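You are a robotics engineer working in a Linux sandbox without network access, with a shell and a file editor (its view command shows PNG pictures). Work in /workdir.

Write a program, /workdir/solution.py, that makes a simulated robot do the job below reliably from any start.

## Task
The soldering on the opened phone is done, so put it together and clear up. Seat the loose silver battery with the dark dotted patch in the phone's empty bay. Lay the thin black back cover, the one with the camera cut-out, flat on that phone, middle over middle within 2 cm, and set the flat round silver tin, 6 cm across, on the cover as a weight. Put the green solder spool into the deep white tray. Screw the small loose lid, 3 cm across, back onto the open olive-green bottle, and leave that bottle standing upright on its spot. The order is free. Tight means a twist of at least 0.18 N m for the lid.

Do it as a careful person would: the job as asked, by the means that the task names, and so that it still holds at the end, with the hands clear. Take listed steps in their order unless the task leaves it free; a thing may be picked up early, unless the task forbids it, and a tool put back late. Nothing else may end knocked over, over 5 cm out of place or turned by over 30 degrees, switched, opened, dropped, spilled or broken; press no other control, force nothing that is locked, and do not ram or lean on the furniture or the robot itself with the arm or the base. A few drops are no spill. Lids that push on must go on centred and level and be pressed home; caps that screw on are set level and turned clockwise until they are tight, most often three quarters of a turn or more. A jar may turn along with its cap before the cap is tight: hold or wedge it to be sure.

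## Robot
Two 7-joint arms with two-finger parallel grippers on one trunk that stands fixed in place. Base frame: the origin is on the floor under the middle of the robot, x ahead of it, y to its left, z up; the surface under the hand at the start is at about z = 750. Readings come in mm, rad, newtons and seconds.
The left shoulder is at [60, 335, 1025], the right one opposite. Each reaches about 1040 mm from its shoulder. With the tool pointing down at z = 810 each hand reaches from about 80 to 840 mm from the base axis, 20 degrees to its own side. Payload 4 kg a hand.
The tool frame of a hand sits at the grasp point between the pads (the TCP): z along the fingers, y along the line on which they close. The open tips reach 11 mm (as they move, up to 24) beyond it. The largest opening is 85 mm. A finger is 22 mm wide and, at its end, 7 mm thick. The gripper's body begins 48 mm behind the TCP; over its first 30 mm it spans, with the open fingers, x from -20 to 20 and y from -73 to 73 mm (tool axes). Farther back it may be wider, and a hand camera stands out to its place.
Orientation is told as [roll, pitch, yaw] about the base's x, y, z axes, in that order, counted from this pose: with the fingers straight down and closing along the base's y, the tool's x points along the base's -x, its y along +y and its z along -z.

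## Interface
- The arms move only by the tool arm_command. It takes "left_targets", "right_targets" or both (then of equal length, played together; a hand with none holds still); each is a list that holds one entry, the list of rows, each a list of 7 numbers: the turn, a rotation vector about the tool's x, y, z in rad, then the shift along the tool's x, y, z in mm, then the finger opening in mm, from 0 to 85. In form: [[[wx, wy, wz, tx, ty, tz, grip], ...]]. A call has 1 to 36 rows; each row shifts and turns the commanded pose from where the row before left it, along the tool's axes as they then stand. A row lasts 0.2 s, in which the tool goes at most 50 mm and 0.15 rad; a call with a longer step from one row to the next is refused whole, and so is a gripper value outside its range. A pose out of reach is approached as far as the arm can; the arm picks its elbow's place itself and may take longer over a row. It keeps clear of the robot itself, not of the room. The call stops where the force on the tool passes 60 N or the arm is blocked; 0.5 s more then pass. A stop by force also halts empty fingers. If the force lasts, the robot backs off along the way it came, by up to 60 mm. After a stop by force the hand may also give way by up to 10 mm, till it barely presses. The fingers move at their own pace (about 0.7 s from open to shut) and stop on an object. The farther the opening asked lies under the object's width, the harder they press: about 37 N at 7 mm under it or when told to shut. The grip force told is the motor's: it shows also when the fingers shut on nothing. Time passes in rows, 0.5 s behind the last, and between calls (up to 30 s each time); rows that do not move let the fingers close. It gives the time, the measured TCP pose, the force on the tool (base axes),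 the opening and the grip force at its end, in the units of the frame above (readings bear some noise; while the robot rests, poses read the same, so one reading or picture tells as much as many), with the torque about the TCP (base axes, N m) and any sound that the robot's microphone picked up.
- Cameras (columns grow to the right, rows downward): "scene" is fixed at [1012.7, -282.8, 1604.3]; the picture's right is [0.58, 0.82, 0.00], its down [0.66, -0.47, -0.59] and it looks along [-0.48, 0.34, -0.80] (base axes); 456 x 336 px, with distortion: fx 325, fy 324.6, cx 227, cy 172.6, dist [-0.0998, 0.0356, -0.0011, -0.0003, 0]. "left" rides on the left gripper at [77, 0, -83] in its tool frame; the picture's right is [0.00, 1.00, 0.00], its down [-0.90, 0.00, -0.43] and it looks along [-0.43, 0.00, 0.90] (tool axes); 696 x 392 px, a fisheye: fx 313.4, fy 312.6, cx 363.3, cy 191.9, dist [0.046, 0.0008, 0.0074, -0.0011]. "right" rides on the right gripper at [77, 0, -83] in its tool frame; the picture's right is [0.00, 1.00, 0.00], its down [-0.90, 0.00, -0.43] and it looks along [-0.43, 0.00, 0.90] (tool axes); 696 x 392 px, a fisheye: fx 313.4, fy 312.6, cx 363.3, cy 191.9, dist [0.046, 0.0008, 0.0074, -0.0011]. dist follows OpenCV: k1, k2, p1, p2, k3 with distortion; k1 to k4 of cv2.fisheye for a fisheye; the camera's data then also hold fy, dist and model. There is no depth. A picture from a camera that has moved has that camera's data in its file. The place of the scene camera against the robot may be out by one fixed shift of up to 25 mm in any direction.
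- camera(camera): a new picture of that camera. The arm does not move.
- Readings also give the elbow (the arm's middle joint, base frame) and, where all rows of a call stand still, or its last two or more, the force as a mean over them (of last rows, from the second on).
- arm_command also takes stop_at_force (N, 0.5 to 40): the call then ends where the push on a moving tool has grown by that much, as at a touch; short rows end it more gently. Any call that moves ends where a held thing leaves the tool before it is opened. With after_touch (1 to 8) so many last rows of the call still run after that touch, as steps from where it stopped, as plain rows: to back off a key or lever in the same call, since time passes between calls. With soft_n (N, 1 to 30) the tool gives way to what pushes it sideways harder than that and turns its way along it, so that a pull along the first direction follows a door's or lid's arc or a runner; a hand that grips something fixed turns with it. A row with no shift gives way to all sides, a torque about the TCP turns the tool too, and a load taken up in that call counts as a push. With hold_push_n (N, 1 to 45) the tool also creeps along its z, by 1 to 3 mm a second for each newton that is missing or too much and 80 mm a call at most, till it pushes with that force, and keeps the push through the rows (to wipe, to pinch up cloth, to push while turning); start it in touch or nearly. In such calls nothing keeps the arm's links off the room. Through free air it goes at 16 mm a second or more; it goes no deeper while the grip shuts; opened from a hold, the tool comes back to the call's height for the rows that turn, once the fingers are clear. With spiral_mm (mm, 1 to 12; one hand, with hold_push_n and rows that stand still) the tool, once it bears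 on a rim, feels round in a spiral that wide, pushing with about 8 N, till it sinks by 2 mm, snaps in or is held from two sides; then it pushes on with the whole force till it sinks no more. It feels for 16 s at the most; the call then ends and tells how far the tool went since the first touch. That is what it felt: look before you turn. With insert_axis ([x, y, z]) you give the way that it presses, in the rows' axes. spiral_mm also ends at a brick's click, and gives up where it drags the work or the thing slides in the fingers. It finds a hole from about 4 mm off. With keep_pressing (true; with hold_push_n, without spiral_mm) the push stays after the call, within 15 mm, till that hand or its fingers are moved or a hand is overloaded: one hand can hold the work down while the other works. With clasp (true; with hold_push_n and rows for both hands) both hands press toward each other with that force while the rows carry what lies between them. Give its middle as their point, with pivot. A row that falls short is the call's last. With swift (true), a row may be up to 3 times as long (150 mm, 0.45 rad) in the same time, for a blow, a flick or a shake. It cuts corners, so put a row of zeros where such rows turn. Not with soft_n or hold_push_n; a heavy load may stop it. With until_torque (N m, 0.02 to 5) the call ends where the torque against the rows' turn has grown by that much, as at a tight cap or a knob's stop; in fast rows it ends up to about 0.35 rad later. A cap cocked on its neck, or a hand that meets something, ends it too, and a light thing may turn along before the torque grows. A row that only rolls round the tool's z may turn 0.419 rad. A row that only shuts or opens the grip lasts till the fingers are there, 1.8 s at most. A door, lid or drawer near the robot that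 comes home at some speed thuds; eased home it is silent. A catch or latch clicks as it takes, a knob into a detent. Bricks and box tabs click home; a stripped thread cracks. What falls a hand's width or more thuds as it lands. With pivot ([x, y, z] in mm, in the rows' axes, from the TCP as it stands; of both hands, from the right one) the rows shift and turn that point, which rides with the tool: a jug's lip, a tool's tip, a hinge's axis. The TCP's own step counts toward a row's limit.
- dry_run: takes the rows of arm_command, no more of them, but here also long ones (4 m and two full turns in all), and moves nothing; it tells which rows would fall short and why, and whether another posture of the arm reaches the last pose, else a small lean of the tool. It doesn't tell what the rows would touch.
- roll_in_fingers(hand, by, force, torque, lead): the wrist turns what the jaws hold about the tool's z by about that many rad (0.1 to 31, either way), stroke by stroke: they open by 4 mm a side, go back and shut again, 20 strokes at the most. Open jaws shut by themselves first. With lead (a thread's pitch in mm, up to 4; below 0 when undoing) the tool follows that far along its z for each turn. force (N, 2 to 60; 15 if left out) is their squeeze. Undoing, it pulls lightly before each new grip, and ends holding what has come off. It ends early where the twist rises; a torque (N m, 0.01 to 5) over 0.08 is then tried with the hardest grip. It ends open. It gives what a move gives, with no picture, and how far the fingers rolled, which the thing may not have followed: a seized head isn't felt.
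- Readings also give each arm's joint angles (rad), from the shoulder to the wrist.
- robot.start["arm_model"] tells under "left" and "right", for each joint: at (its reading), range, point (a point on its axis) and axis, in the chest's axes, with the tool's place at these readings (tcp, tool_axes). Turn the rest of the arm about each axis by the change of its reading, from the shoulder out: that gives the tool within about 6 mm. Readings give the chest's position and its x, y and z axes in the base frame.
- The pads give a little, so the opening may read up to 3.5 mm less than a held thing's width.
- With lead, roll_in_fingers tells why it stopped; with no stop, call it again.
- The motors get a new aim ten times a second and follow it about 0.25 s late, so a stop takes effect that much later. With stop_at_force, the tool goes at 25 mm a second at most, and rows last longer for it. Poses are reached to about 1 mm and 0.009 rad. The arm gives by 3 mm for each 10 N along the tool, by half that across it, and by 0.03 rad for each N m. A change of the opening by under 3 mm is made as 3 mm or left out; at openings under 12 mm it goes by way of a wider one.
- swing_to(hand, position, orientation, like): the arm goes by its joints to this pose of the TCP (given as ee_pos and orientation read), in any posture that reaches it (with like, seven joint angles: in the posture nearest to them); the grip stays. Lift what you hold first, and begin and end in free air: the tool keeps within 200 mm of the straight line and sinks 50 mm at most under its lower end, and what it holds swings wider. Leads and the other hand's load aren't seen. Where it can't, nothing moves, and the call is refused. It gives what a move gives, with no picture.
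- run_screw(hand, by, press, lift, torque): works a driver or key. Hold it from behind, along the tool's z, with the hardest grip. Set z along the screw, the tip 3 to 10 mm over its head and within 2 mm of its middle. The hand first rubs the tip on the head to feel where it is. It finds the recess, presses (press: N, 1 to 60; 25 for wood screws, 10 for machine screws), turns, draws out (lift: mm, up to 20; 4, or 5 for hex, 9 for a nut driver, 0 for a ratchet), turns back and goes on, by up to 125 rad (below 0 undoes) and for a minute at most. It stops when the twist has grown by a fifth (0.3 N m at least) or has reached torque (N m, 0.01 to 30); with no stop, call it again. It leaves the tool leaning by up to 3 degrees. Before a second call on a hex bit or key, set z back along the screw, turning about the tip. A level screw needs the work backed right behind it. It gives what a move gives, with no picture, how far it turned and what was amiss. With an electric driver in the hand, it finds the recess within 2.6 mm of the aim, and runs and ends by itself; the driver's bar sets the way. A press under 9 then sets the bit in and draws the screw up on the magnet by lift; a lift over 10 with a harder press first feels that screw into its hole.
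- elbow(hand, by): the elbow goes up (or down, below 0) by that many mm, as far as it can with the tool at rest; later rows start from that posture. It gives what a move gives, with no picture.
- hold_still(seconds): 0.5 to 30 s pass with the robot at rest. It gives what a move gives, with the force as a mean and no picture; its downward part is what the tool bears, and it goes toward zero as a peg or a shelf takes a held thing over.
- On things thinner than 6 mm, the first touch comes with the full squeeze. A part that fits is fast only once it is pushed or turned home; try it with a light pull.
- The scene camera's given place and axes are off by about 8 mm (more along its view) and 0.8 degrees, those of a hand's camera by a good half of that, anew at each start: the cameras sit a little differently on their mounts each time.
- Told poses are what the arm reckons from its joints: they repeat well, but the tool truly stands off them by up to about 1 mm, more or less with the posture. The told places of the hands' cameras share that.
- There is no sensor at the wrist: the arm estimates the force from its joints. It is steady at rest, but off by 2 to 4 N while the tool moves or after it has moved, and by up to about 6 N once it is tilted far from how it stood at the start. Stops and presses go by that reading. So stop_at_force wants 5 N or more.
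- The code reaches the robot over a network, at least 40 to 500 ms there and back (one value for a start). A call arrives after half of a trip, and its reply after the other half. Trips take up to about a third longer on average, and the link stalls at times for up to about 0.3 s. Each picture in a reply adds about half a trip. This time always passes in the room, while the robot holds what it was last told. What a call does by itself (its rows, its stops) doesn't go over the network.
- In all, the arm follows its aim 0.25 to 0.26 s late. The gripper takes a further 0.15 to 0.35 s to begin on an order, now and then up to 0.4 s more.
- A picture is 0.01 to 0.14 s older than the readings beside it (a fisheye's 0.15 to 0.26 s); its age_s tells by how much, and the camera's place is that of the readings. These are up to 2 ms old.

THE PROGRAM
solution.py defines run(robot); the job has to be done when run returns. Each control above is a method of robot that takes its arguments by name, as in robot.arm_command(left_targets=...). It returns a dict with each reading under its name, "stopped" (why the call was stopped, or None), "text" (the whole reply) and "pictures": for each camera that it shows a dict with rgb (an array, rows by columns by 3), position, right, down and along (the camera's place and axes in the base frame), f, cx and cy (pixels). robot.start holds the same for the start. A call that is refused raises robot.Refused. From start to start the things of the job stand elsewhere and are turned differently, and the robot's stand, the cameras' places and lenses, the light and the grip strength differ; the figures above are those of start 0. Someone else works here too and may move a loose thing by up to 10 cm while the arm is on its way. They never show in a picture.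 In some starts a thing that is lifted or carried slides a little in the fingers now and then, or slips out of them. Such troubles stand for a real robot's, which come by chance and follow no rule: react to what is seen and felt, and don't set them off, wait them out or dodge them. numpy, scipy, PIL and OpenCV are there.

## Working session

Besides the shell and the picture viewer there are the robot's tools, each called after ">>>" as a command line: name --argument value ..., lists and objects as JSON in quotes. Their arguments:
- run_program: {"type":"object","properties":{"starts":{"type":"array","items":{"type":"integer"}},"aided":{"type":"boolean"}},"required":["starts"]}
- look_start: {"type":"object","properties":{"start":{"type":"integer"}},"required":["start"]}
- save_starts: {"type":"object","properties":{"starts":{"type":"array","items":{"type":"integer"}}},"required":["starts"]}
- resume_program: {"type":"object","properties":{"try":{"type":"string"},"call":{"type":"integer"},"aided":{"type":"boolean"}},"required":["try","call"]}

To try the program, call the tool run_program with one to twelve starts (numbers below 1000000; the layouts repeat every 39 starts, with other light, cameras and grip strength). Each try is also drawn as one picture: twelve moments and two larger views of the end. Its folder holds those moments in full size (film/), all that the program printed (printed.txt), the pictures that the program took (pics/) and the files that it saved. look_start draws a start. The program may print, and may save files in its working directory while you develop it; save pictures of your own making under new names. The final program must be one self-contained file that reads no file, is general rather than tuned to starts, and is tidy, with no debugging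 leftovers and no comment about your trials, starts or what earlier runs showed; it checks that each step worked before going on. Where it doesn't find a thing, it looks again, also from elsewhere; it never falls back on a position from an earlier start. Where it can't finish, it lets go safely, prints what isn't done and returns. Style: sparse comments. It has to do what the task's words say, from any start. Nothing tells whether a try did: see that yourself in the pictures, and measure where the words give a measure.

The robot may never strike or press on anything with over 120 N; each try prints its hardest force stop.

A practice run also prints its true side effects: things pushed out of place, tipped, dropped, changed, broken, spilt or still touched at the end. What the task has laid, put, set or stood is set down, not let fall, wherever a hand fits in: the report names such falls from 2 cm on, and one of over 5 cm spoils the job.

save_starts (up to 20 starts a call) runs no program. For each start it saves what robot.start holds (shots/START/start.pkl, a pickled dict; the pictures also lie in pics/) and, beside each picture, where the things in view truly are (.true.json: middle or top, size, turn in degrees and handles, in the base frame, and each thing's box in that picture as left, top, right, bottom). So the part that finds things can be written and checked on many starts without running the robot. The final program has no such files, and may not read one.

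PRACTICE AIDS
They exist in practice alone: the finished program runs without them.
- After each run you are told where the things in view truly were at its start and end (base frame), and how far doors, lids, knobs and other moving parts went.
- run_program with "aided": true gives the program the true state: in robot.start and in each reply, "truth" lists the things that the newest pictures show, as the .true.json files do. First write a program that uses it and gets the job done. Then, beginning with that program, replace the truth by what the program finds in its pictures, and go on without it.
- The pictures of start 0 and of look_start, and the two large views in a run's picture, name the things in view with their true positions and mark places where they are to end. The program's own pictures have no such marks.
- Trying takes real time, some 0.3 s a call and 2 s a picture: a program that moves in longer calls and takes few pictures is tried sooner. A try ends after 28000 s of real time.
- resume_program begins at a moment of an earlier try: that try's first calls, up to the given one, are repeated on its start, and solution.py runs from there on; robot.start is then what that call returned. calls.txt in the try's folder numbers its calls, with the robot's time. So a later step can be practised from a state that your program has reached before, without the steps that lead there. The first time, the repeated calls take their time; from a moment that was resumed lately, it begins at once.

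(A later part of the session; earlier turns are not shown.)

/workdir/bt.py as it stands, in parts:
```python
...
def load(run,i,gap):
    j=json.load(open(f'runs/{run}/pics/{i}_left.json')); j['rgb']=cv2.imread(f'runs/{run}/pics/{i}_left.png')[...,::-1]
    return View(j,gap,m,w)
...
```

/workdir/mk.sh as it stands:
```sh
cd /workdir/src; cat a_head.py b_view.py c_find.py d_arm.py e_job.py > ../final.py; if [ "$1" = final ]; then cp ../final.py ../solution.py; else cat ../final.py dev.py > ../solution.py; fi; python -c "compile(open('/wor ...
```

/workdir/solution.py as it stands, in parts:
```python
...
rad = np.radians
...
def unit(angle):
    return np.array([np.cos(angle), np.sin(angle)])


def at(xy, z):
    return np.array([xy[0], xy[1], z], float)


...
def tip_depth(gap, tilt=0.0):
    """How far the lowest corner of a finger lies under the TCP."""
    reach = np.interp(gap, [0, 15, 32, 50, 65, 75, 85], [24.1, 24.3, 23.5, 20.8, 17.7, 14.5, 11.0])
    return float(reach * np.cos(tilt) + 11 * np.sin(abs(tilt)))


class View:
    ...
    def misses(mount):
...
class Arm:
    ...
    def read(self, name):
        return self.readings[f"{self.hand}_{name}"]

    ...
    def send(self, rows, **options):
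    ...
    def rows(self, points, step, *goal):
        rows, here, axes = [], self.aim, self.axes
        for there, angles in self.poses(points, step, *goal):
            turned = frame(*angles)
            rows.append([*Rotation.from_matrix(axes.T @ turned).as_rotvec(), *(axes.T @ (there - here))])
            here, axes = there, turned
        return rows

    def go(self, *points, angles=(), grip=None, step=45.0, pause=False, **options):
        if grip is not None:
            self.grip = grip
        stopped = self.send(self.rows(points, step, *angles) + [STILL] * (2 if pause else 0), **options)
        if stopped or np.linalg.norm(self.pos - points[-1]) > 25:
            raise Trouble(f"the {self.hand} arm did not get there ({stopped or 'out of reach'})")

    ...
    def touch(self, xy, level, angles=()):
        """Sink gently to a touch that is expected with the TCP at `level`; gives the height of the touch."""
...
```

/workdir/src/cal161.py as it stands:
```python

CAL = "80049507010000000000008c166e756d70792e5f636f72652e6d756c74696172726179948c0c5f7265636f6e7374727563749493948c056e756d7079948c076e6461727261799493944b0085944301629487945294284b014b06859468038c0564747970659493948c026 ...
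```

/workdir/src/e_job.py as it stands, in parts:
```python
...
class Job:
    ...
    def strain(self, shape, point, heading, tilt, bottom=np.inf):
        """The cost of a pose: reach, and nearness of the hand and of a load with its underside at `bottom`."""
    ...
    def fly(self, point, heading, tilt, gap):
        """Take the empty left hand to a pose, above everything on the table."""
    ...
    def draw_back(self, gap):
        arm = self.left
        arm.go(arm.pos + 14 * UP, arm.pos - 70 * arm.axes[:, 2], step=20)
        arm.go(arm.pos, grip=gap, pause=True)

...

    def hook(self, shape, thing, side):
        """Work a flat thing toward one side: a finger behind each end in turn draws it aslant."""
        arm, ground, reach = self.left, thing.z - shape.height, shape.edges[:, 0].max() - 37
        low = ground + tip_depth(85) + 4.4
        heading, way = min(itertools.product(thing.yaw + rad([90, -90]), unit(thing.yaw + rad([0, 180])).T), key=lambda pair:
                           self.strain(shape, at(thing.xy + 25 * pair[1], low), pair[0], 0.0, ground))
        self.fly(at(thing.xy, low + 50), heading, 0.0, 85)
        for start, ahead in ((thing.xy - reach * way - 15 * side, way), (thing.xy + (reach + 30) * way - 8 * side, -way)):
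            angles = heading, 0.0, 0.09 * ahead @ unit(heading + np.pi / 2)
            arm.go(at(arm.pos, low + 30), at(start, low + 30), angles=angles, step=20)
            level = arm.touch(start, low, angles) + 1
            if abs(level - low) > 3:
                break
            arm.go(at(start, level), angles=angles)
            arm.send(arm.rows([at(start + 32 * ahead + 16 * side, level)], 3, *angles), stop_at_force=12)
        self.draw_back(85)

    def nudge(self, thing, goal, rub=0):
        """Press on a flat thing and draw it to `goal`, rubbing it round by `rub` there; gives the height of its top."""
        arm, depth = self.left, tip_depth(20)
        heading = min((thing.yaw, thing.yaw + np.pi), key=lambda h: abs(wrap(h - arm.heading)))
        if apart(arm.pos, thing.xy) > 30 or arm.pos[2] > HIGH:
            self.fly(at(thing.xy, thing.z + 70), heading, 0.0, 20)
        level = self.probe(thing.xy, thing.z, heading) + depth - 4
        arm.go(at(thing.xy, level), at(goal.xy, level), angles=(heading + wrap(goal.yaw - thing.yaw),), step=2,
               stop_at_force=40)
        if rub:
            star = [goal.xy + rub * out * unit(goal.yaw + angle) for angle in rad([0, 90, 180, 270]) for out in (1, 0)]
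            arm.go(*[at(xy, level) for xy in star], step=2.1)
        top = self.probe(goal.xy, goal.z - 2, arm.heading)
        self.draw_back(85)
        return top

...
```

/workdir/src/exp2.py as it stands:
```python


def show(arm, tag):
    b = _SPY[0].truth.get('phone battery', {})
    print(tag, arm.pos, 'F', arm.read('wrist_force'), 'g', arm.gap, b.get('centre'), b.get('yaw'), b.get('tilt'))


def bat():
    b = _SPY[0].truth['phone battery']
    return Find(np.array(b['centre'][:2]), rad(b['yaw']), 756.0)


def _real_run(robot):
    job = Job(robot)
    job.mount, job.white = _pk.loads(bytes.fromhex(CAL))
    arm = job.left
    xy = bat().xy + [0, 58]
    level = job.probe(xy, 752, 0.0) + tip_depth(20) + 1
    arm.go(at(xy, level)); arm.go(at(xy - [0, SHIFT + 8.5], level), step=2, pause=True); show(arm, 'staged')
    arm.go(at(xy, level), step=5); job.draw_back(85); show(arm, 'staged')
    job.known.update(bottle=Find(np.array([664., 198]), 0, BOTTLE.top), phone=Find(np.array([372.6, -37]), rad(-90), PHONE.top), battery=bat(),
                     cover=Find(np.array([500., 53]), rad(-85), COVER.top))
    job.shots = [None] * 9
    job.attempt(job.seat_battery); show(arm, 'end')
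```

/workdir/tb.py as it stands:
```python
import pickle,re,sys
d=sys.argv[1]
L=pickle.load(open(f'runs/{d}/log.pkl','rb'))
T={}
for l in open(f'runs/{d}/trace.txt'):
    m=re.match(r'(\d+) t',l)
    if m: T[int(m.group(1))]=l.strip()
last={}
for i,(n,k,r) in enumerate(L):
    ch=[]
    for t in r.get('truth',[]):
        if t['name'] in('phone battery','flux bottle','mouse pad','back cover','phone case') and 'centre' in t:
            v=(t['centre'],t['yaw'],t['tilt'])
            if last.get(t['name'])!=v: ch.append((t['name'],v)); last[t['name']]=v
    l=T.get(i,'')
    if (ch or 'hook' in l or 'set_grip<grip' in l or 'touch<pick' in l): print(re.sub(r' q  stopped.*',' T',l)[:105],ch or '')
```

>>> resume_program --try "054_start161" --call 59 --aided true

```text
start 161: the program ran to its end; ended at 617 s after 272 calls; force stops 0; side effects: none; picture: runs/059_start161/film.png
truly, at the start (base frame, mm): phone battery middle [548.0, 194.0, 754.0], turned 0.0 degrees; phone battery bay top [374.0, -55.0, 755.0], turned -90.0 degrees; back cover middle [500.0, 53.0, 765.0], turned -85.0 degrees; opened phone middle [374.0, -37.0, 756.0], turned -90.0 degrees; alcohol pad tin middle [832.0, 115.0, 757.0], turned 82.0 degrees; solder spool middle [439.0, 211.0, 765.0], turned 180.0 degrees; white tray top [728.0, -199.0, 753.0], turned 80.0 degrees; flux bottle middle [664.0, 198.0, 791.0], turned 153.0 degrees; lamp head middle [421.0, -280.0, 1115.0], turned to -0.0 degrees (shut 0.0, open 50.0); mouse wheel middle [404.0, 326.0, 777.0], turned to -0.0 degrees (shut 0.0, open 360.0); secondary mouse button middle [405.0, 309.0, 771.0], turned to -0.0 degrees (shut 0.0, open 2.0); primary mouse button middle [406.0, 343.0, 771.0],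 turned to -0.0 degrees (shut 0.0, open 2.0); computer mouse middle [376.0, 326.0, 771.0], turned -91.0 degrees; crumpled tissue middle [504.0, -122.0, 763.0]; job sheet middle [464.0, 340.0, 752.0], its own corners [[405.0, 405.0, 750.0], [385.0, 302.0, 752.0], [522.0, 274.0, 752.0], [543.0, 377.0, 752.0]], 100% lying open; opening pick middle [451.0, -104.0, 753.0], turned -123.0 degrees
truly, at the end (base frame, mm): phone battery middle [373.0, -56.0, 757.0], turned -90.0 degrees; phone battery bay top [374.0, -55.0, 755.0], turned -90.0 degrees; back cover middle [500.0, 53.0, 765.0], turned -85.0 degrees; opened phone middle [374.0, -37.0, 756.0], turned -90.0 degrees; alcohol pad tin middle [832.0, 115.0, 757.0], turned 82.0 degrees; solder spool middle [726.0, -200.0, 767.0], turned 114.0 degrees; white tray top [728.0, -199.0, 753.0], turned 80.0 degrees; flux bottle middle [664.0, 198.0, 791.0], turned 153.0 degrees; opening pick middle [451.0, -104.0, 753.0], turned -123.0 degrees; silicone repair mat middle [457.0, -77.0, 753.0], turned -90.0 degrees; tweezers middle [420.0, -178.0, 755.0], turned -130.0 degrees; tweezers leg middle [428.0, -175.0, 755.0], turned to -0.0 degrees (shut 0.0, open 4.0); sim card holder middle [448.0, 65.0, 755.0], turned -85.0 degrees; phone case middle [462.0, 56.0, 758.0], turned -85.0 degrees; crumpled tissue middle [504.0, -122.0, 763.0]; precision screwdriver middle [409.0, -183.0, 762.0], turned 15.0 degrees
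truly, parts that move: lamp head turns from 0 (shut) to 50 (open) degrees: -0 at the start, -0 to -0 on the way, -0 at the end; mouse wheel turns from 0 (shut) to 360 (open) degrees: -0 at the start, -0 to -0 on the way, -0 at the end; secondary mouse button turns from 0 (shut) to 2 (open) degrees: -0 at the start, -0 to -0 on the way, -0 at the end; primary mouse button turns from 0 (shut) to 2 (open) degrees: -0 at the start, -0 to -0 on the way, -0 at the end; holder jaw slides from 0 (shut) to 35 (open) mm: -0 at the start, -0 to -0 on the way, -0 at the end; tweezers leg turns from 0 (shut) to 4 (open) degrees: -0 at the start, -0 to -0 on the way, -0 at the end; heating plate switch slides from 0 (shut) to 8 (open) mm: -0 at the start, -0 to -0 on the way, -0 at the end
staged [548.3 231.  776.8] F [-1.2, 1.7, 0.1] g 19.6 [549.0, 182.0, 754.0] 0.0 0
staged [549.  248.8 848.5] F [-0.2, -0.5, 0.9] g 85.1 [549.0, 182.0, 754.0] 0.0 0
seat_battery: the fingers did not get round the battery
seat_battery: the fingers did not get round the battery
seat_battery: the fingers did not get round the battery
seat_battery: the fingers did not get round the battery
seat_battery: the fingers did not get round the battery
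end [372.2 -54.8 853.2] F [-1.3, -0.9, -0.7] g 85.1 [373.0, -56.0, 757.0] -90.0 0
t 617.0
```

```bash
cd /workdir && python tb.py 059_start161
```

```text
 [('phone battery', ([548.0, 194.0, 754.0], 0.0, 0)), ('back cover', ([500.0, 53.0, 765.0], -85.0, 0)), ('flux bottle', ([664.0, 198.0, 791.0], 153.0, 0)), ('mouse pad', ([456.0, 265.0, 751.0], -90.0, 0)), ('phone case', ([462.0, 56.0, 758.0], -85.0, 180))]
4 t140 l go<_real_run [548.3, 231.0, 776.8] F [-1.2, 1.7, 0.1] g 19.6 q [('phone battery', ([549.0, 182.0, 754.0], 0.0, 0))]
17 t161 l touch<pick<lay [547.6, 180.1, 771.7] F [-1.3, -0.1, 2.2] g 72.4 T 
18 t162 l go<touch<pick [547.8, 179.8, 775.2] F [-0.9, -0.1, -0.2] g 72.4 q 
19 t164 l touch<pick<lay [547.5, 180.9, 771.6] F [0.4, 0.6, 0.7] g 72.4 T 
21 t166 l set_grip<grip<pick [548.0, 180.1, 775.7] F [-0.2, -1.5, 2.1] g 56.3 q [('phone battery', ([549.0, 183.0, 754.0], 0.0, 0))]
24 t170 l set_grip<grip<pick [549.1, 180.9, 775.7] F [-3.6, 1.1, 11.6] g 57.2 q [('phone battery', ([549.0, 182.0, 754.0], 0.0, 0))]
48 t210 l touch<pick<lay [569.9, 181.3, 783.4] F [-0.7, -0.5, 0.0] g 72.7 T 
49 t211 l go<touch<pick [569.4, 181.1, 786.7] F [0.5, -1.5, -1.2] g 72.4 q 
50 t212 l touch<pick<lay [570.3, 180.1, 783.6] F [1.3, 0.1, 0.0] g 72.4 T 
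70 t249 l go<fly<hook [547.3, 201.9, 895.4] F [-0.4, 0.3, -1.6] g 85.1 q 
71 t252 l go<fly<hook [547.8, 181.6, 895.2] F [-0.9, 0.2, -0.4] g 85.1 q 
72 t254 l go<fly<hook [547.4, 181.1, 817.7] F [-0.7, -0.2, 0.0] g 85.1 q 
73 t255 l go<hook<make_room [554.3, 166.2, 797.8] F [-1.4, -0.2, -0.8] g 85.1 q 
74 t259 l touch<hook<make_room [556.3, 165.5, 766.0] F [-1.9, -0.2, 1.6] g 85.7 T [('mouse pad', ([456.0, 266.0, 751.0], -90.0, 0))]
75 t260 l go<hook<make_room [554.2, 165.9, 767.1] F [0.6, -0.8, 2.1] g 85.1 q 
76 t263 l hook<make_room<pick [522.3, 182.1, 767.1] F [0.9, -1.6, 0.1] g 85.1 q [('phone battery', ([520.0, 188.0, 754.0], 0.0, 0))]
77 t265 l go<hook<make_room [508.9, 173.2, 797.6] F [0.0, -1.2, -0.7] g 85.1 q [('phone battery', ([517.0, 189.0, 754.0], 0.0, 0))]
78 t268 l touch<hook<make_room [509.0, 173.0, 766.4] F [-0.9, -0.7, 0.5] g 85.1 T 
79 t269 l go<hook<make_room [510.3, 172.8, 767.3] F [-0.9, -0.4, -0.3] g 85.1 q 
80 t272 l hook<make_room<pick [542.9, 188.7, 768.0] F [-1.2, -1.1, 0.6] g 85.1 q [('phone battery', ([545.0, 195.0, 754.0], 0.0, 0))]
81 t274 l go<draw_back<hook [536.6, 188.7, 838.8] F [-0.8, 0.0, -1.7] g 85.1 q 
82 t275 l go<draw_back<hook [536.8, 188.5, 839.3] F [-0.3, -0.3, -0.8] g 85.1 q 
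103 t314 l touch<pick<lay [544.3, 193.7, 769.8] F [-0.6, -1.9, 1.0] g 72.7 T 
105 t316 l set_grip<grip<pick [544.7, 196.2, 774.0] F [-1.9, 1.5, 5.2] g 55.6 q [('phone battery', ([546.0, 190.0, 754.0], 0.0, 0))]
108 t320 l set_grip<grip<pick [545.1, 196.4, 773.7] F [-1.3, 2.9, 8.2] g 56.9 q [('phone battery', ([546.0, 191.0, 754.0], 0.0, 0)), ('mouse pad', ([456.0, 265.0, 751.0], -90.0, 0))]
123 t350 l go<nudge<make_room [545.1, 211.4, 780.3] F [-0.7, -4.5, 5.7] g 20.3 q [('mouse pad', ([456.0, 266.0, 751.0], -90.0, 0))]
129 t359 l go<fly<hook [545.2, 214.8, 895.1] F [-0.5, -1.5, -0.4] g 84.8 q 
130 t363 l go<fly<hook [545.9, 189.8, 895.0] F [-0.9, -0.2, -1.5] g 84.8 q 
131 t364 l go<fly<hook [545.9, 190.0, 817.8] F [-0.7, -1.5, -0.4] g 84.8 q 
132 t365 l go<hook<make_room [553.4, 175.3, 797.3] F [-0.4, 0.4, -1.2] g 84.8 q 
133 t369 l touch<hook<make_room [553.3, 175.6, 766.7] F [-0.7, 0.2, 1.3] g 85.1 T 
134 t370 l go<hook<make_room [553.4, 175.7, 767.2] F [-1.7, -1.2, 0.3] g 85.1 q 
135 t373 l hook<make_room<pick [521.5, 190.7, 767.7] F [-1.7, 0.5, -1.9] g 85.1 q [('phone battery', ([519.0, 198.0, 754.0], 0.0, 0))]
136 t374 l go<hook<make_room [508.7, 181.3, 798.4] F [-0.9, 0.9, -1.6] g 84.8 q 
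137 t378 l touch<hook<make_room [509.1, 181.3, 766.9] F [-0.1, -0.4, 0.9] g 85.1 T 
138 t379 l go<hook<make_room [508.6, 182.6, 768.0] F [-0.2, 0.2, 1.0] g 84.8 q 
139 t382 l hook<make_room<pick [541.0, 197.7, 768.6] F [-0.4, -0.3, 0.3] g 85.1 q [('phone battery', ([543.0, 203.0, 754.0], 0.0, 0))]
140 t383 l go<draw_back<hook [534.6, 197.6, 839.8] F [0.3, -0.5, 0.0] g 84.8 q 
141 t384 l go<draw_back<hook [534.8, 197.4, 840.2] F [0.3, -0.4, -0.8] g 84.8 q 
158 t414 l touch<probe<feel_over [542.1, 201.5, 780.4] F [-1.9, -1.2, 0.2] g 20.0 T [('phone battery', ([544.0, 203.0, 754.0], 0.0, 0))]
162 t422 l touch<pick<lay [564.8, 200.6, 769.4] F [1.0, -0.2, 1.8] g 73.3 T 
164 t425 l set_grip<grip<pick [564.3, 199.3, 773.7] F [-2.0, -3.7, 3.6] g 56.9 q [('phone battery', ([543.0, 205.0, 754.0], 1.0, 0))]
167 t428 l set_grip<grip<pick [564.9, 198.4, 773.4] F [-2.1, -3.4, 6.9] g 57.2 q 
191 t469 l touch<pick<lay [542.3, 204.2, 770.1] F [-1.5, 0.3, 1.0] g 72.7 T 
193 t471 l set_grip<grip<pick [543.2, 205.4, 773.6] F [-1.5, 1.8, 3.2] g 57.2 q [('phone battery', ([544.0, 201.0, 754.0], 1.0, 0))]
194 t473 l set_grip<pick<lay [543.0, 205.5, 773.8] F [-1.0, 0.1, -0.8] g 72.7 q [('phone battery', ([544.0, 200.0, 754.0], 1.0, 0))]
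196 t475 l set_grip<grip<pick [543.1, 205.8, 773.7] F [-2.0, 2.4, 5.7] g 56.3 q [('phone battery', ([544.0, 201.0, 754.0], 1.0, 0))]
197 t477 l set_grip<pick<lay [542.7, 205.9, 773.9] F [-1.2, -0.4, -1.2] g 72.0 q [('phone battery', ([544.0, 200.0, 754.0], 1.0, 0))]
209 t504 l go<nudge<make_room [543.5, 220.7, 780.2] F [-0.3, -4.3, 5.2] g 20.0 q [('phone battery', ([544.0, 201.0, 754.0], 1.0, 0))]
215 t512 l go<fly<hook [541.9, 224.0, 894.6] F [0.0, 0.4, -1.5] g 85.1 q 
216 t516 l go<fly<hook [543.7, 198.9, 894.7] F [-2.0, -0.5, -0.6] g 85.1 q 
217 t517 l go<fly<hook [542.8, 199.2, 817.7] F [-0.3, -0.8, 0.0] g 85.1 q 
218 t519 l go<hook<make_room [550.8, 184.0, 797.3] F [-0.5, 0.1, -0.9] g 85.1 q 
219 t522 l touch<hook<make_room [551.8, 183.9, 766.3] F [-2.1, 1.1, 2.2] g 85.1 T 
220 t523 l go<hook<make_room [550.2, 184.1, 767.4] F [-1.9, -1.0, 2.1] g 85.1 q 
221 t526 l hook<make_room<pick [517.4, 200.2, 767.8] F [-0.1, -1.1, -0.4] g 85.1 q [('phone battery', ([514.0, 207.0, 754.0], 1.0, 0))]
222 t528 l go<hook<make_room [504.2, 191.4, 797.9] F [-0.7, -1.3, -1.9] g 85.1 q 
223 t531 l touch<hook<make_room [504.6, 190.6, 766.2] F [-0.2, -1.0, 0.0] g 85.1 T 
224 t532 l go<hook<make_room [505.1, 190.9, 767.1] F [-0.7, -2.3, 0.8] g 85.1 q 
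225 t535 l hook<make_room<pick [538.3, 207.1, 767.5] F [-0.5, -1.7, -0.4] g 85.1 q [('phone battery', ([541.0, 212.0, 754.0], 1.0, 0))]
226 t537 l go<draw_back<hook [531.9, 207.5, 837.4] F [-0.9, -0.8, 0.0] g 85.1 q 
227 t538 l go<draw_back<hook [531.7, 207.6, 837.7] F [-0.3, -1.0, -0.1] g 85.1 q 
248 t575 l touch<pick<lay [563.1, 211.4, 769.9] F [-1.9, -1.0, 4.5] g 64.8 T [('phone battery', ([541.0, 211.0, 754.0], 0.0, 0))]
250 t578 l set_grip<grip<pick [561.3, 211.3, 769.9] F [-0.5, -1.4, 0.1] g 64.8 q 
251 t579 l go<carry<carry_round [561.0, 212.1, 808.6] F [-2.0, -1.5, -0.5] g 64.8 q [('phone battery', ([541.0, 212.0, 793.0], 0.0, 0))]
252 t583 l go<carry<carry_round [372.3, 183.1, 810.1] F [-0.1, -1.0, -1.6] g 64.8 q [('phone battery', ([372.0, 203.0, 794.0], -90.0, 0))]
254 t587 l go<carry<carry_round [372.8, -77.9, 810.3] F [-0.9, -1.1, -2.6] g 64.8 q [('phone battery', ([373.0, -58.0, 795.0], -90.0, 0))]
256 t588 l go<set_down<lay [372.8, -73.3, 803.4] F [-0.1, -0.1, -0.5] g 64.8 q [('phone battery', ([372.0, -53.0, 788.0], -89.0, 0))]
257 t591 l touch<set_down<lay [372.4, -73.3, 777.6] F [-0.8, 0.4, -0.4] g 64.8 T [('phone battery', ([372.0, -53.0, 762.0], -90.0, 0))]
258 t592 l set_grip<set_down<lay [372.4, -73.3, 777.7] F [-0.8, -0.2, -1.1] g 72.0 q [('phone battery', ([372.0, -53.0, 762.0], -89.0, 1))]
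263 t601 l touch<probe<nudge [371.6, -52.6, 788.1] F [-1.3, -2.0, 0.3] g 20.3 T [('phone battery', ([372.0, -53.0, 761.0], -89.0, 1))]
264 t602 l go<touch<probe [371.5, -52.0, 791.8] F [-0.9, -0.2, -1.4] g 20.3 q [('phone battery', ([372.0, -53.0, 762.0], -89.0, 1))]
265 t604 l touch<probe<nudge [371.5, -52.1, 788.1] F [-1.7, -0.3, 0.6] g 20.3 T [('phone battery', ([372.0, -53.0, 761.0], -89.0, 1))]
266 t605 l go<nudge<seat_battery [373.1, -54.9, 786.5] F [-0.5, 2.7, 5.2] g 20.3 q [('phone battery', ([373.0, -56.0, 759.0], -90.0, 4))]
267 t609 l go<nudge<seat_battery [373.0, -55.2, 784.3] F [-0.3, 0.1, 0.2] g 20.3 q [('phone battery', ([373.0, -56.0, 757.0], -90.0, 0))]
```

```bash
cd /workdir && sed -n '/^24[0-9] \|^25[01] /p' runs/059_start161/trace.txt | cut -c1-220; python - <<'E'
import pickle
L=pickle.load(open('/workdir/runs/059_start161/log.pkl','rb'))
for i in range(244,251):
    n,k,r=L[i]
    if n=='arm_command': print(i,len(k['left_targets'][0]),k['left_targets'][0][-1][-1],r['left_finger_gap'],r['left_gripper_force'],r['left_orientation'],r['stopped'])
E
```

```text
240 t560 l go<fly<visit [540.2, 212.7, 895.5] F [0.0, -0.3, -0.3] g 72.0 q    
241 t561 l go<fly<visit [539.9, 211.6, 839.0] F [-0.8, -0.4, 0.5] g 72.0 q    
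242   pic ['visit', 'pick']
243 t563 l go<probe<feel_over [540.1, 211.5, 812.4] F [0.0, -1.0, -0.6] g 19.6 q    
244 t567 l touch<probe<feel_over [539.9, 211.1, 780.5] F [-2.3, -0.6, 0.2] g 19.6 q  stopped in row 15 (left hand): the force on the tool changed by as muc  
245 t568 l go<draw_back<feel_over [540.1, 211.0, 850.7] F [0.5, -0.3, -1.0] g 19.6 q    
246 t570 l go<draw_back<feel_over [540.5, 211.2, 850.6] F [-0.4, -2.0, -1.5] g 72.7 q    
247 t572 l go<pick<lay [561.9, 211.6, 801.1] F [-0.1, -0.7, -0.6] g 72.7 q    
248 t575 l touch<pick<lay [563.1, 211.4, 769.9] F [-1.9, -1.0, 4.5] g 64.8 q  stopped in row 15 (left hand): the force on the tool changed by as muc  
249 t576 l go<pick<lay [561.3, 211.5, 769.0] F [-0.7, -0.5, -0.9] g 71.6 q    
250 t578 l set_grip<grip<pick [561.3, 211.3, 769.9] F [-0.5, -1.4, 0.1] g 64.8 q    
251 t579 l go<carry<carry_round [561.0, 212.1, 808.6] F [-2.0, -1.5, -0.5] g 64.8 q    
244 20 20.0 19.6 0.2 [0.006, 0.004, -3.134] stopped in row 15 (left hand): the force on the tool changed by as much as was asked; the commanded pose now lies on the row's line, as far along as the tool got
245 4 20.0 19.6 0.1 [-0.002, 0.005, -3.135] None
246 3 72.0 72.7 0.1 [-0.003, 0.004, -3.135] None
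247 3 72.0 72.7 0.1 [0.0, -0.005, -3.135] None
248 21 72.0 64.8 6.3 [-0.002, 0.002, -3.135] stopped in row 15 (left hand): the force on the tool changed by as much as was asked; the commanded pose now lies on the row's line, as far along as the tool got
249 1 72.0 71.6 0.1 [0.0, -0.002, -3.131] None
250 1 56.0 64.8 25.3 [-0.002, -0.002, -3.126] None
```

```bash
cd /workdir && grep -H "touch<pick" runs/04[1-9]_*/trace.txt runs/05*_*/trace.txt | grep -v "go<touch" | sed -E 's/.*runs\/([^/]*)\/trace.txt:([0-9]+).* g ([0-9.]+).*/\1 \2 \3/' | awk '{g=int($3+0.5); c[g]++} END{for(k in c) print k,c[k]}' | sort -n | tr '\n' ';'; grep -H "touch<pick" runs/04[1-9]_*/trace.txt runs/05*_*/trace.txt | grep -v "go<touch" | grep -E " g (3[0-9]|4[0-5]|5[0-9]|6[0-5]|70|8[01])\." | cut -c1-130
```

```text
47 6;48 50;49 4;65 1;68 39;69 4;71 1;72 23;73 6;75 53;76 16;78 23;79 25;84 5;85 29;86 16;runs/052_start148/trace.txt:97 t210 l touch<pick<weigh_cover [824.0, 28.7, 769.8] F [-3.4, 2.0, 3.4] g 70.8 q  stopped in row 17 (
runs/059_start161/trace.txt:248 t575 l touch<pick<lay [563.1, 211.4, 769.9] F [-1.9, -1.0, 4.5] g 64.8 q  stopped in row 15 (left 
```

```bash
cd /workdir && python - <<'E'
p='src/e_job.py'; s=open(p).read()
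old=s[s.index('    def hook('):s.index('    def nudge(')]
new='''    def hook(self, shape, thing, side):
        """Work a flat thing toward one side: a finger behind each end in turn draws it aslant."""
        arm, ground, reach = self.left, thing.z - shape.height, shape.edges[:, 0].max() - 37
        low = ground + tip_depth(85) + 4.4
        ways = itertools.product(thing.yaw + rad([90, -90]), unit(thing.yaw + rad([0, 180])).T)
        heading, way = min(ways, key=lambda w: self.strain(shape, at(thing.xy + 25 * w[1], low), w[0], 0.0, ground))
        self.fly(at(thing.xy, low + 50), heading, 0.0, 85)
        for start, ahead in ((-reach * way - 15 * side, way), ((reach + 30) * way - 8 * side, -way)):
            xy, angles = thing.xy + start, (heading, 0.0, 0.09 * ahead @ unit(heading + np.pi / 2))
            arm.go(at(arm.pos, low + 30), at(xy, low + 30), angles=angles, step=20)
            level = arm.touch(xy, low, angles) + 1
            if abs(level - low) > 3:
                break
            arm.go(at(xy, level), angles=angles)
            if arm.send(arm.rows([at(xy + 32 * ahead + 16 * side, level)], 3, *angles), stop_at_force=12):
                break
            self.misses[shape.name].clear()
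        self.draw_back(85)

'''
s=s.replace(old,new); open(p,'w').write(s)
E
sh mk.sh && cat src/cal161.py src/exp2.py >> solution.py && echo "SHIFT = 12" >> solution.py
```

```text
1417 ../final.py
```

>>> resume_program --try "054_start161" --call 59 --aided true

```text
start 161: the program ran to its end; ended at 347 s after 123 calls; force stops 0; side effects: none; picture: runs/060_start161/film.png
truly, at the start (base frame, mm): phone battery middle [548.0, 194.0, 754.0], turned 0.0 degrees; phone battery bay top [374.0, -55.0, 755.0], turned -90.0 degrees; back cover middle [500.0, 53.0, 765.0], turned -85.0 degrees; opened phone middle [374.0, -37.0, 756.0], turned -90.0 degrees; alcohol pad tin middle [832.0, 115.0, 757.0], turned 82.0 degrees; solder spool middle [439.0, 211.0, 765.0], turned 180.0 degrees; white tray top [728.0, -199.0, 753.0], turned 80.0 degrees; flux bottle middle [664.0, 198.0, 791.0], turned 153.0 degrees; lamp head middle [421.0, -280.0, 1115.0], turned to -0.0 degrees (shut 0.0, open 50.0); mouse wheel middle [404.0, 326.0, 777.0], turned to -0.0 degrees (shut 0.0, open 360.0); secondary mouse button middle [405.0, 309.0, 771.0], turned to -0.0 degrees (shut 0.0, open 2.0); primary mouse button middle [406.0, 343.0, 771.0], turned to -0.0 degrees (shut 0.0, open 2.0); computer mouse middle [376.0, 326.0, 771.0], turned -91.0 degrees; crumpled tissue middle [504.0, -122.0, 763.0]; job sheet middle [464.0, 340.0, 752.0], its own corners [[405.0, 405.0, 750.0], [385.0, 302.0, 752.0], [522.0, 274.0, 752.0], [543.0, 377.0, 752.0]], 100% lying open; opening pick middle [451.0, -104.0, 753.0], turned -123.0 degrees
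truly, at the end (base frame, mm): phone battery middle [374.0, -56.0, 757.0], turned -90.0 degrees; phone battery bay top [374.0, -55.0, 755.0], turned -90.0 degrees; back cover middle [500.0, 53.0, 765.0], turned -85.0 degrees; opened phone middle [374.0, -37.0, 756.0], turned -90.0 degrees; alcohol pad tin middle [832.0, 115.0, 757.0], turned 82.0 degrees; solder spool middle [726.0, -200.0, 767.0], turned 114.0 degrees; white tray top [728.0, -199.0, 753.0], turned 80.0 degrees; flux bottle middle [664.0, 198.0, 791.0], turned 153.0 degrees; opening pick middle [451.0, -104.0, 753.0], turned -123.0 degrees; silicone repair mat middle [457.0, -77.0, 753.0], turned -90.0 degrees; tweezers middle [420.0, -178.0, 755.0], turned -130.0 degrees; tweezers leg middle [428.0, -175.0, 755.0], turned to -0.0 degrees (shut 0.0, open 4.0); sim card holder middle [448.0, 65.0, 755.0], turned -85.0 degrees; phone case middle [462.0, 56.0, 758.0], turned -85.0 degrees; crumpled tissue middle [504.0, -122.0, 763.0]; precision screwdriver middle [409.0, -183.0, 762.0], turned 15.0 degrees
truly, parts that move: lamp head turns from 0 (shut) to 50 (open) degrees: -0 at the start, -0 to -0 on the way, -0 at the end; mouse wheel turns from 0 (shut) to 360 (open) degrees: -0 at the start, -0 to -0 on the way, -0 at the end; secondary mouse button turns from 0 (shut) to 2 (open) degrees: -0 at the start, -0 to -0 on the way, -0 at the end; primary mouse button turns from 0 (shut) to 2 (open) degrees: -0 at the start, -0 to -0 on the way, -0 at the end; holder jaw slides from 0 (shut) to 35 (open) mm: -0 at the start, -0 to -0 on the way, -0 at the end; tweezers leg turns from 0 (shut) to 4 (open) degrees: -0 at the start, -0 to -0 on the way, -0 at the end; heating plate switch slides from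 0 (shut) to 8 (open) mm: -0 at the start, -0 to -0 on the way, -0 at the end
staged [548.3 231.  776.8] F [-1.2, 1.7, 0.1] g 19.6 [549.0, 182.0, 754.0] 0.0 0
staged [548.6 249.5 847.6] F [-1.1, -0.9, 0.2] g 85.1 [549.0, 182.0, 754.0] 0.0 0
seat_battery: the fingers did not get round the battery
seat_battery: the fingers did not get round the battery
end [372.8 -55.4 853.1] F [-1.2, -0.1, -1.2] g 85.1 [374.0, -56.0, 757.0] -90.0 0
t 346.5
```

```bash
cd /workdir && python tb.py 060_start161 | grep -v "go<fly\|draw_back" | cut -c1-170
```

```text
 [('phone battery', ([548.0, 194.0, 754.0], 0.0, 0)), ('back cover', ([500.0, 53.0, 765.0], -85.0, 0)), ('flux bottle', ([664.0, 198.0, 791.0], 153.0, 0)), ('mouse pad', 
4 t140 l go<_real_run [548.3, 231.0, 776.8] F [-1.2, 1.7, 0.1] g 19.6 q [('phone battery', ([549.0, 182.0, 754.0], 0.0, 0))]
17 t161 l touch<pick<lay [547.7, 179.2, 771.9] F [-1.4, -0.5, 0.1] g 72.4 T 
18 t162 l go<touch<pick [547.5, 179.1, 775.0] F [-0.7, -0.1, -0.2] g 72.4 q 
19 t164 l touch<pick<lay [547.4, 181.2, 771.7] F [-0.6, 1.1, 0.8] g 72.4 T 
21 t166 l set_grip<grip<pick [547.8, 180.2, 775.9] F [-0.3, 0.1, 3.8] g 56.3 q [('phone battery', ([549.0, 183.0, 754.0], 0.0, 0))]
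24 t170 l set_grip<grip<pick [548.6, 180.7, 775.7] F [-3.3, 1.7, 12.9] g 57.6 q [('phone battery', ([549.0, 182.0, 754.0], 0.0, 0))]
48 t211 l touch<pick<lay [569.4, 181.4, 783.2] F [-0.9, -0.7, 1.8] g 72.7 T 
49 t212 l go<touch<pick [569.7, 180.9, 786.5] F [-0.8, -1.5, -0.7] g 72.4 q 
50 t213 l touch<pick<lay [570.1, 180.4, 783.5] F [-0.9, 0.1, 1.3] g 72.4 T 
73 t257 l go<hook<make_room [555.1, 166.8, 797.9] F [-0.3, -0.2, -1.1] g 85.1 q 
74 t261 l touch<hook<make_room [555.9, 166.2, 766.1] F [-1.6, -0.6, 0.2] g 85.7 T 
75 t262 l go<hook<make_room [554.4, 166.6, 767.8] F [-0.1, -0.6, 0.1] g 85.1 q 
76 t265 l hook<make_room<pick [522.0, 181.7, 767.6] F [-0.5, 0.2, 0.0] g 85.1 q [('phone battery', ([519.0, 189.0, 754.0], 0.0, 0))]
77 t266 l go<hook<make_room [509.2, 172.1, 798.6] F [-0.6, -1.9, 0.5] g 85.1 q 
78 t270 l touch<hook<make_room [509.9, 172.9, 766.2] F [-1.0, -0.3, 0.8] g 85.1 T 
79 t271 l go<hook<make_room [509.7, 173.1, 767.1] F [-0.4, -0.4, -0.8] g 85.1 q 
80 t274 l hook<make_room<pick [542.9, 188.9, 768.0] F [-2.1, -1.2, -0.9] g 85.1 q [('phone battery', ([545.0, 194.0, 754.0], 0.0, 0))]
99 t305 l touch<pick<lay [543.8, 192.8, 767.6] F [-0.5, -0.6, 0.2] g 72.4 T 
101 t307 l set_grip<grip<pick [544.7, 192.7, 770.0] F [-1.5, -0.6, 0.6] g 64.8 q [('phone battery', ([545.0, 193.0, 754.0], 0.0, 0))]
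102 t309 l go<carry<carry_round [544.9, 192.6, 814.7] F [-0.8, 0.2, -1.5] g 64.8 q [('phone battery', ([545.0, 193.0, 799.0], 0.0, 0))]
103 t312 l go<carry<carry_round [372.8, 184.1, 813.5] F [0.1, -0.2, -0.9] g 64.8 q [('phone battery', ([373.0, 183.0, 798.0], -90.0, 0))]
104 t313 l go<carry<carry_round [372.4, 185.0, 813.1] F [0.3, -0.4, -0.7] g 64.8 q [('phone battery', ([372.0, 184.0, 797.0], -90.0, 0))]
105 t316 l go<carry<carry_round [372.4, -55.2, 813.6] F [-1.6, -1.2, -0.4] g 64.8 q [('phone battery', ([372.0, -55.0, 798.0], -90.0, 0))]
107 t317 l go<set_down<lay [372.4, -54.2, 806.0] F [-1.4, -1.1, -1.5] g 64.8 q [('phone battery', ([372.0, -55.0, 790.0], -90.0, 0))]
108 t320 l touch<set_down<lay [372.2, -54.9, 777.8] F [-0.9, -1.5, -0.7] g 64.8 T [('phone battery', ([372.0, -56.0, 762.0], -90.0, 0))]
109 t322 l set_grip<set_down<lay [372.3, -54.9, 777.0] F [-1.3, -1.8, -0.3] g 72.0 q [('phone battery', ([371.0, -55.0, 759.0], -90.0, 5))]
117 t334 l go<nudge<seat_battery [372.0, -56.2, 786.7] F [-4.5, 1.2, 8.0] g 20.0 q [('phone battery', ([373.0, -56.0, 759.0], -90.0, 4))]
118 t338 l go<nudge<seat_battery [373.0, -56.1, 783.4] F [0.5, -0.9, 0.3] g 19.6 q [('phone battery', ([373.0, -55.0, 757.0], -90.0, 0))]
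120 t343 l touch<probe<nudge [372.9, -55.5, 783.1] F [0.7, -1.7, 1.2] g 19.6 T [('phone battery', ([374.0, -56.0, 757.0], -90.0, 0))]
```

```bash
cd /workdir && rm -rf src_060 && cp -r src src_060 && sh mk.sh && awk 'length>124' final.py
```

```text
1417 ../final.py
```

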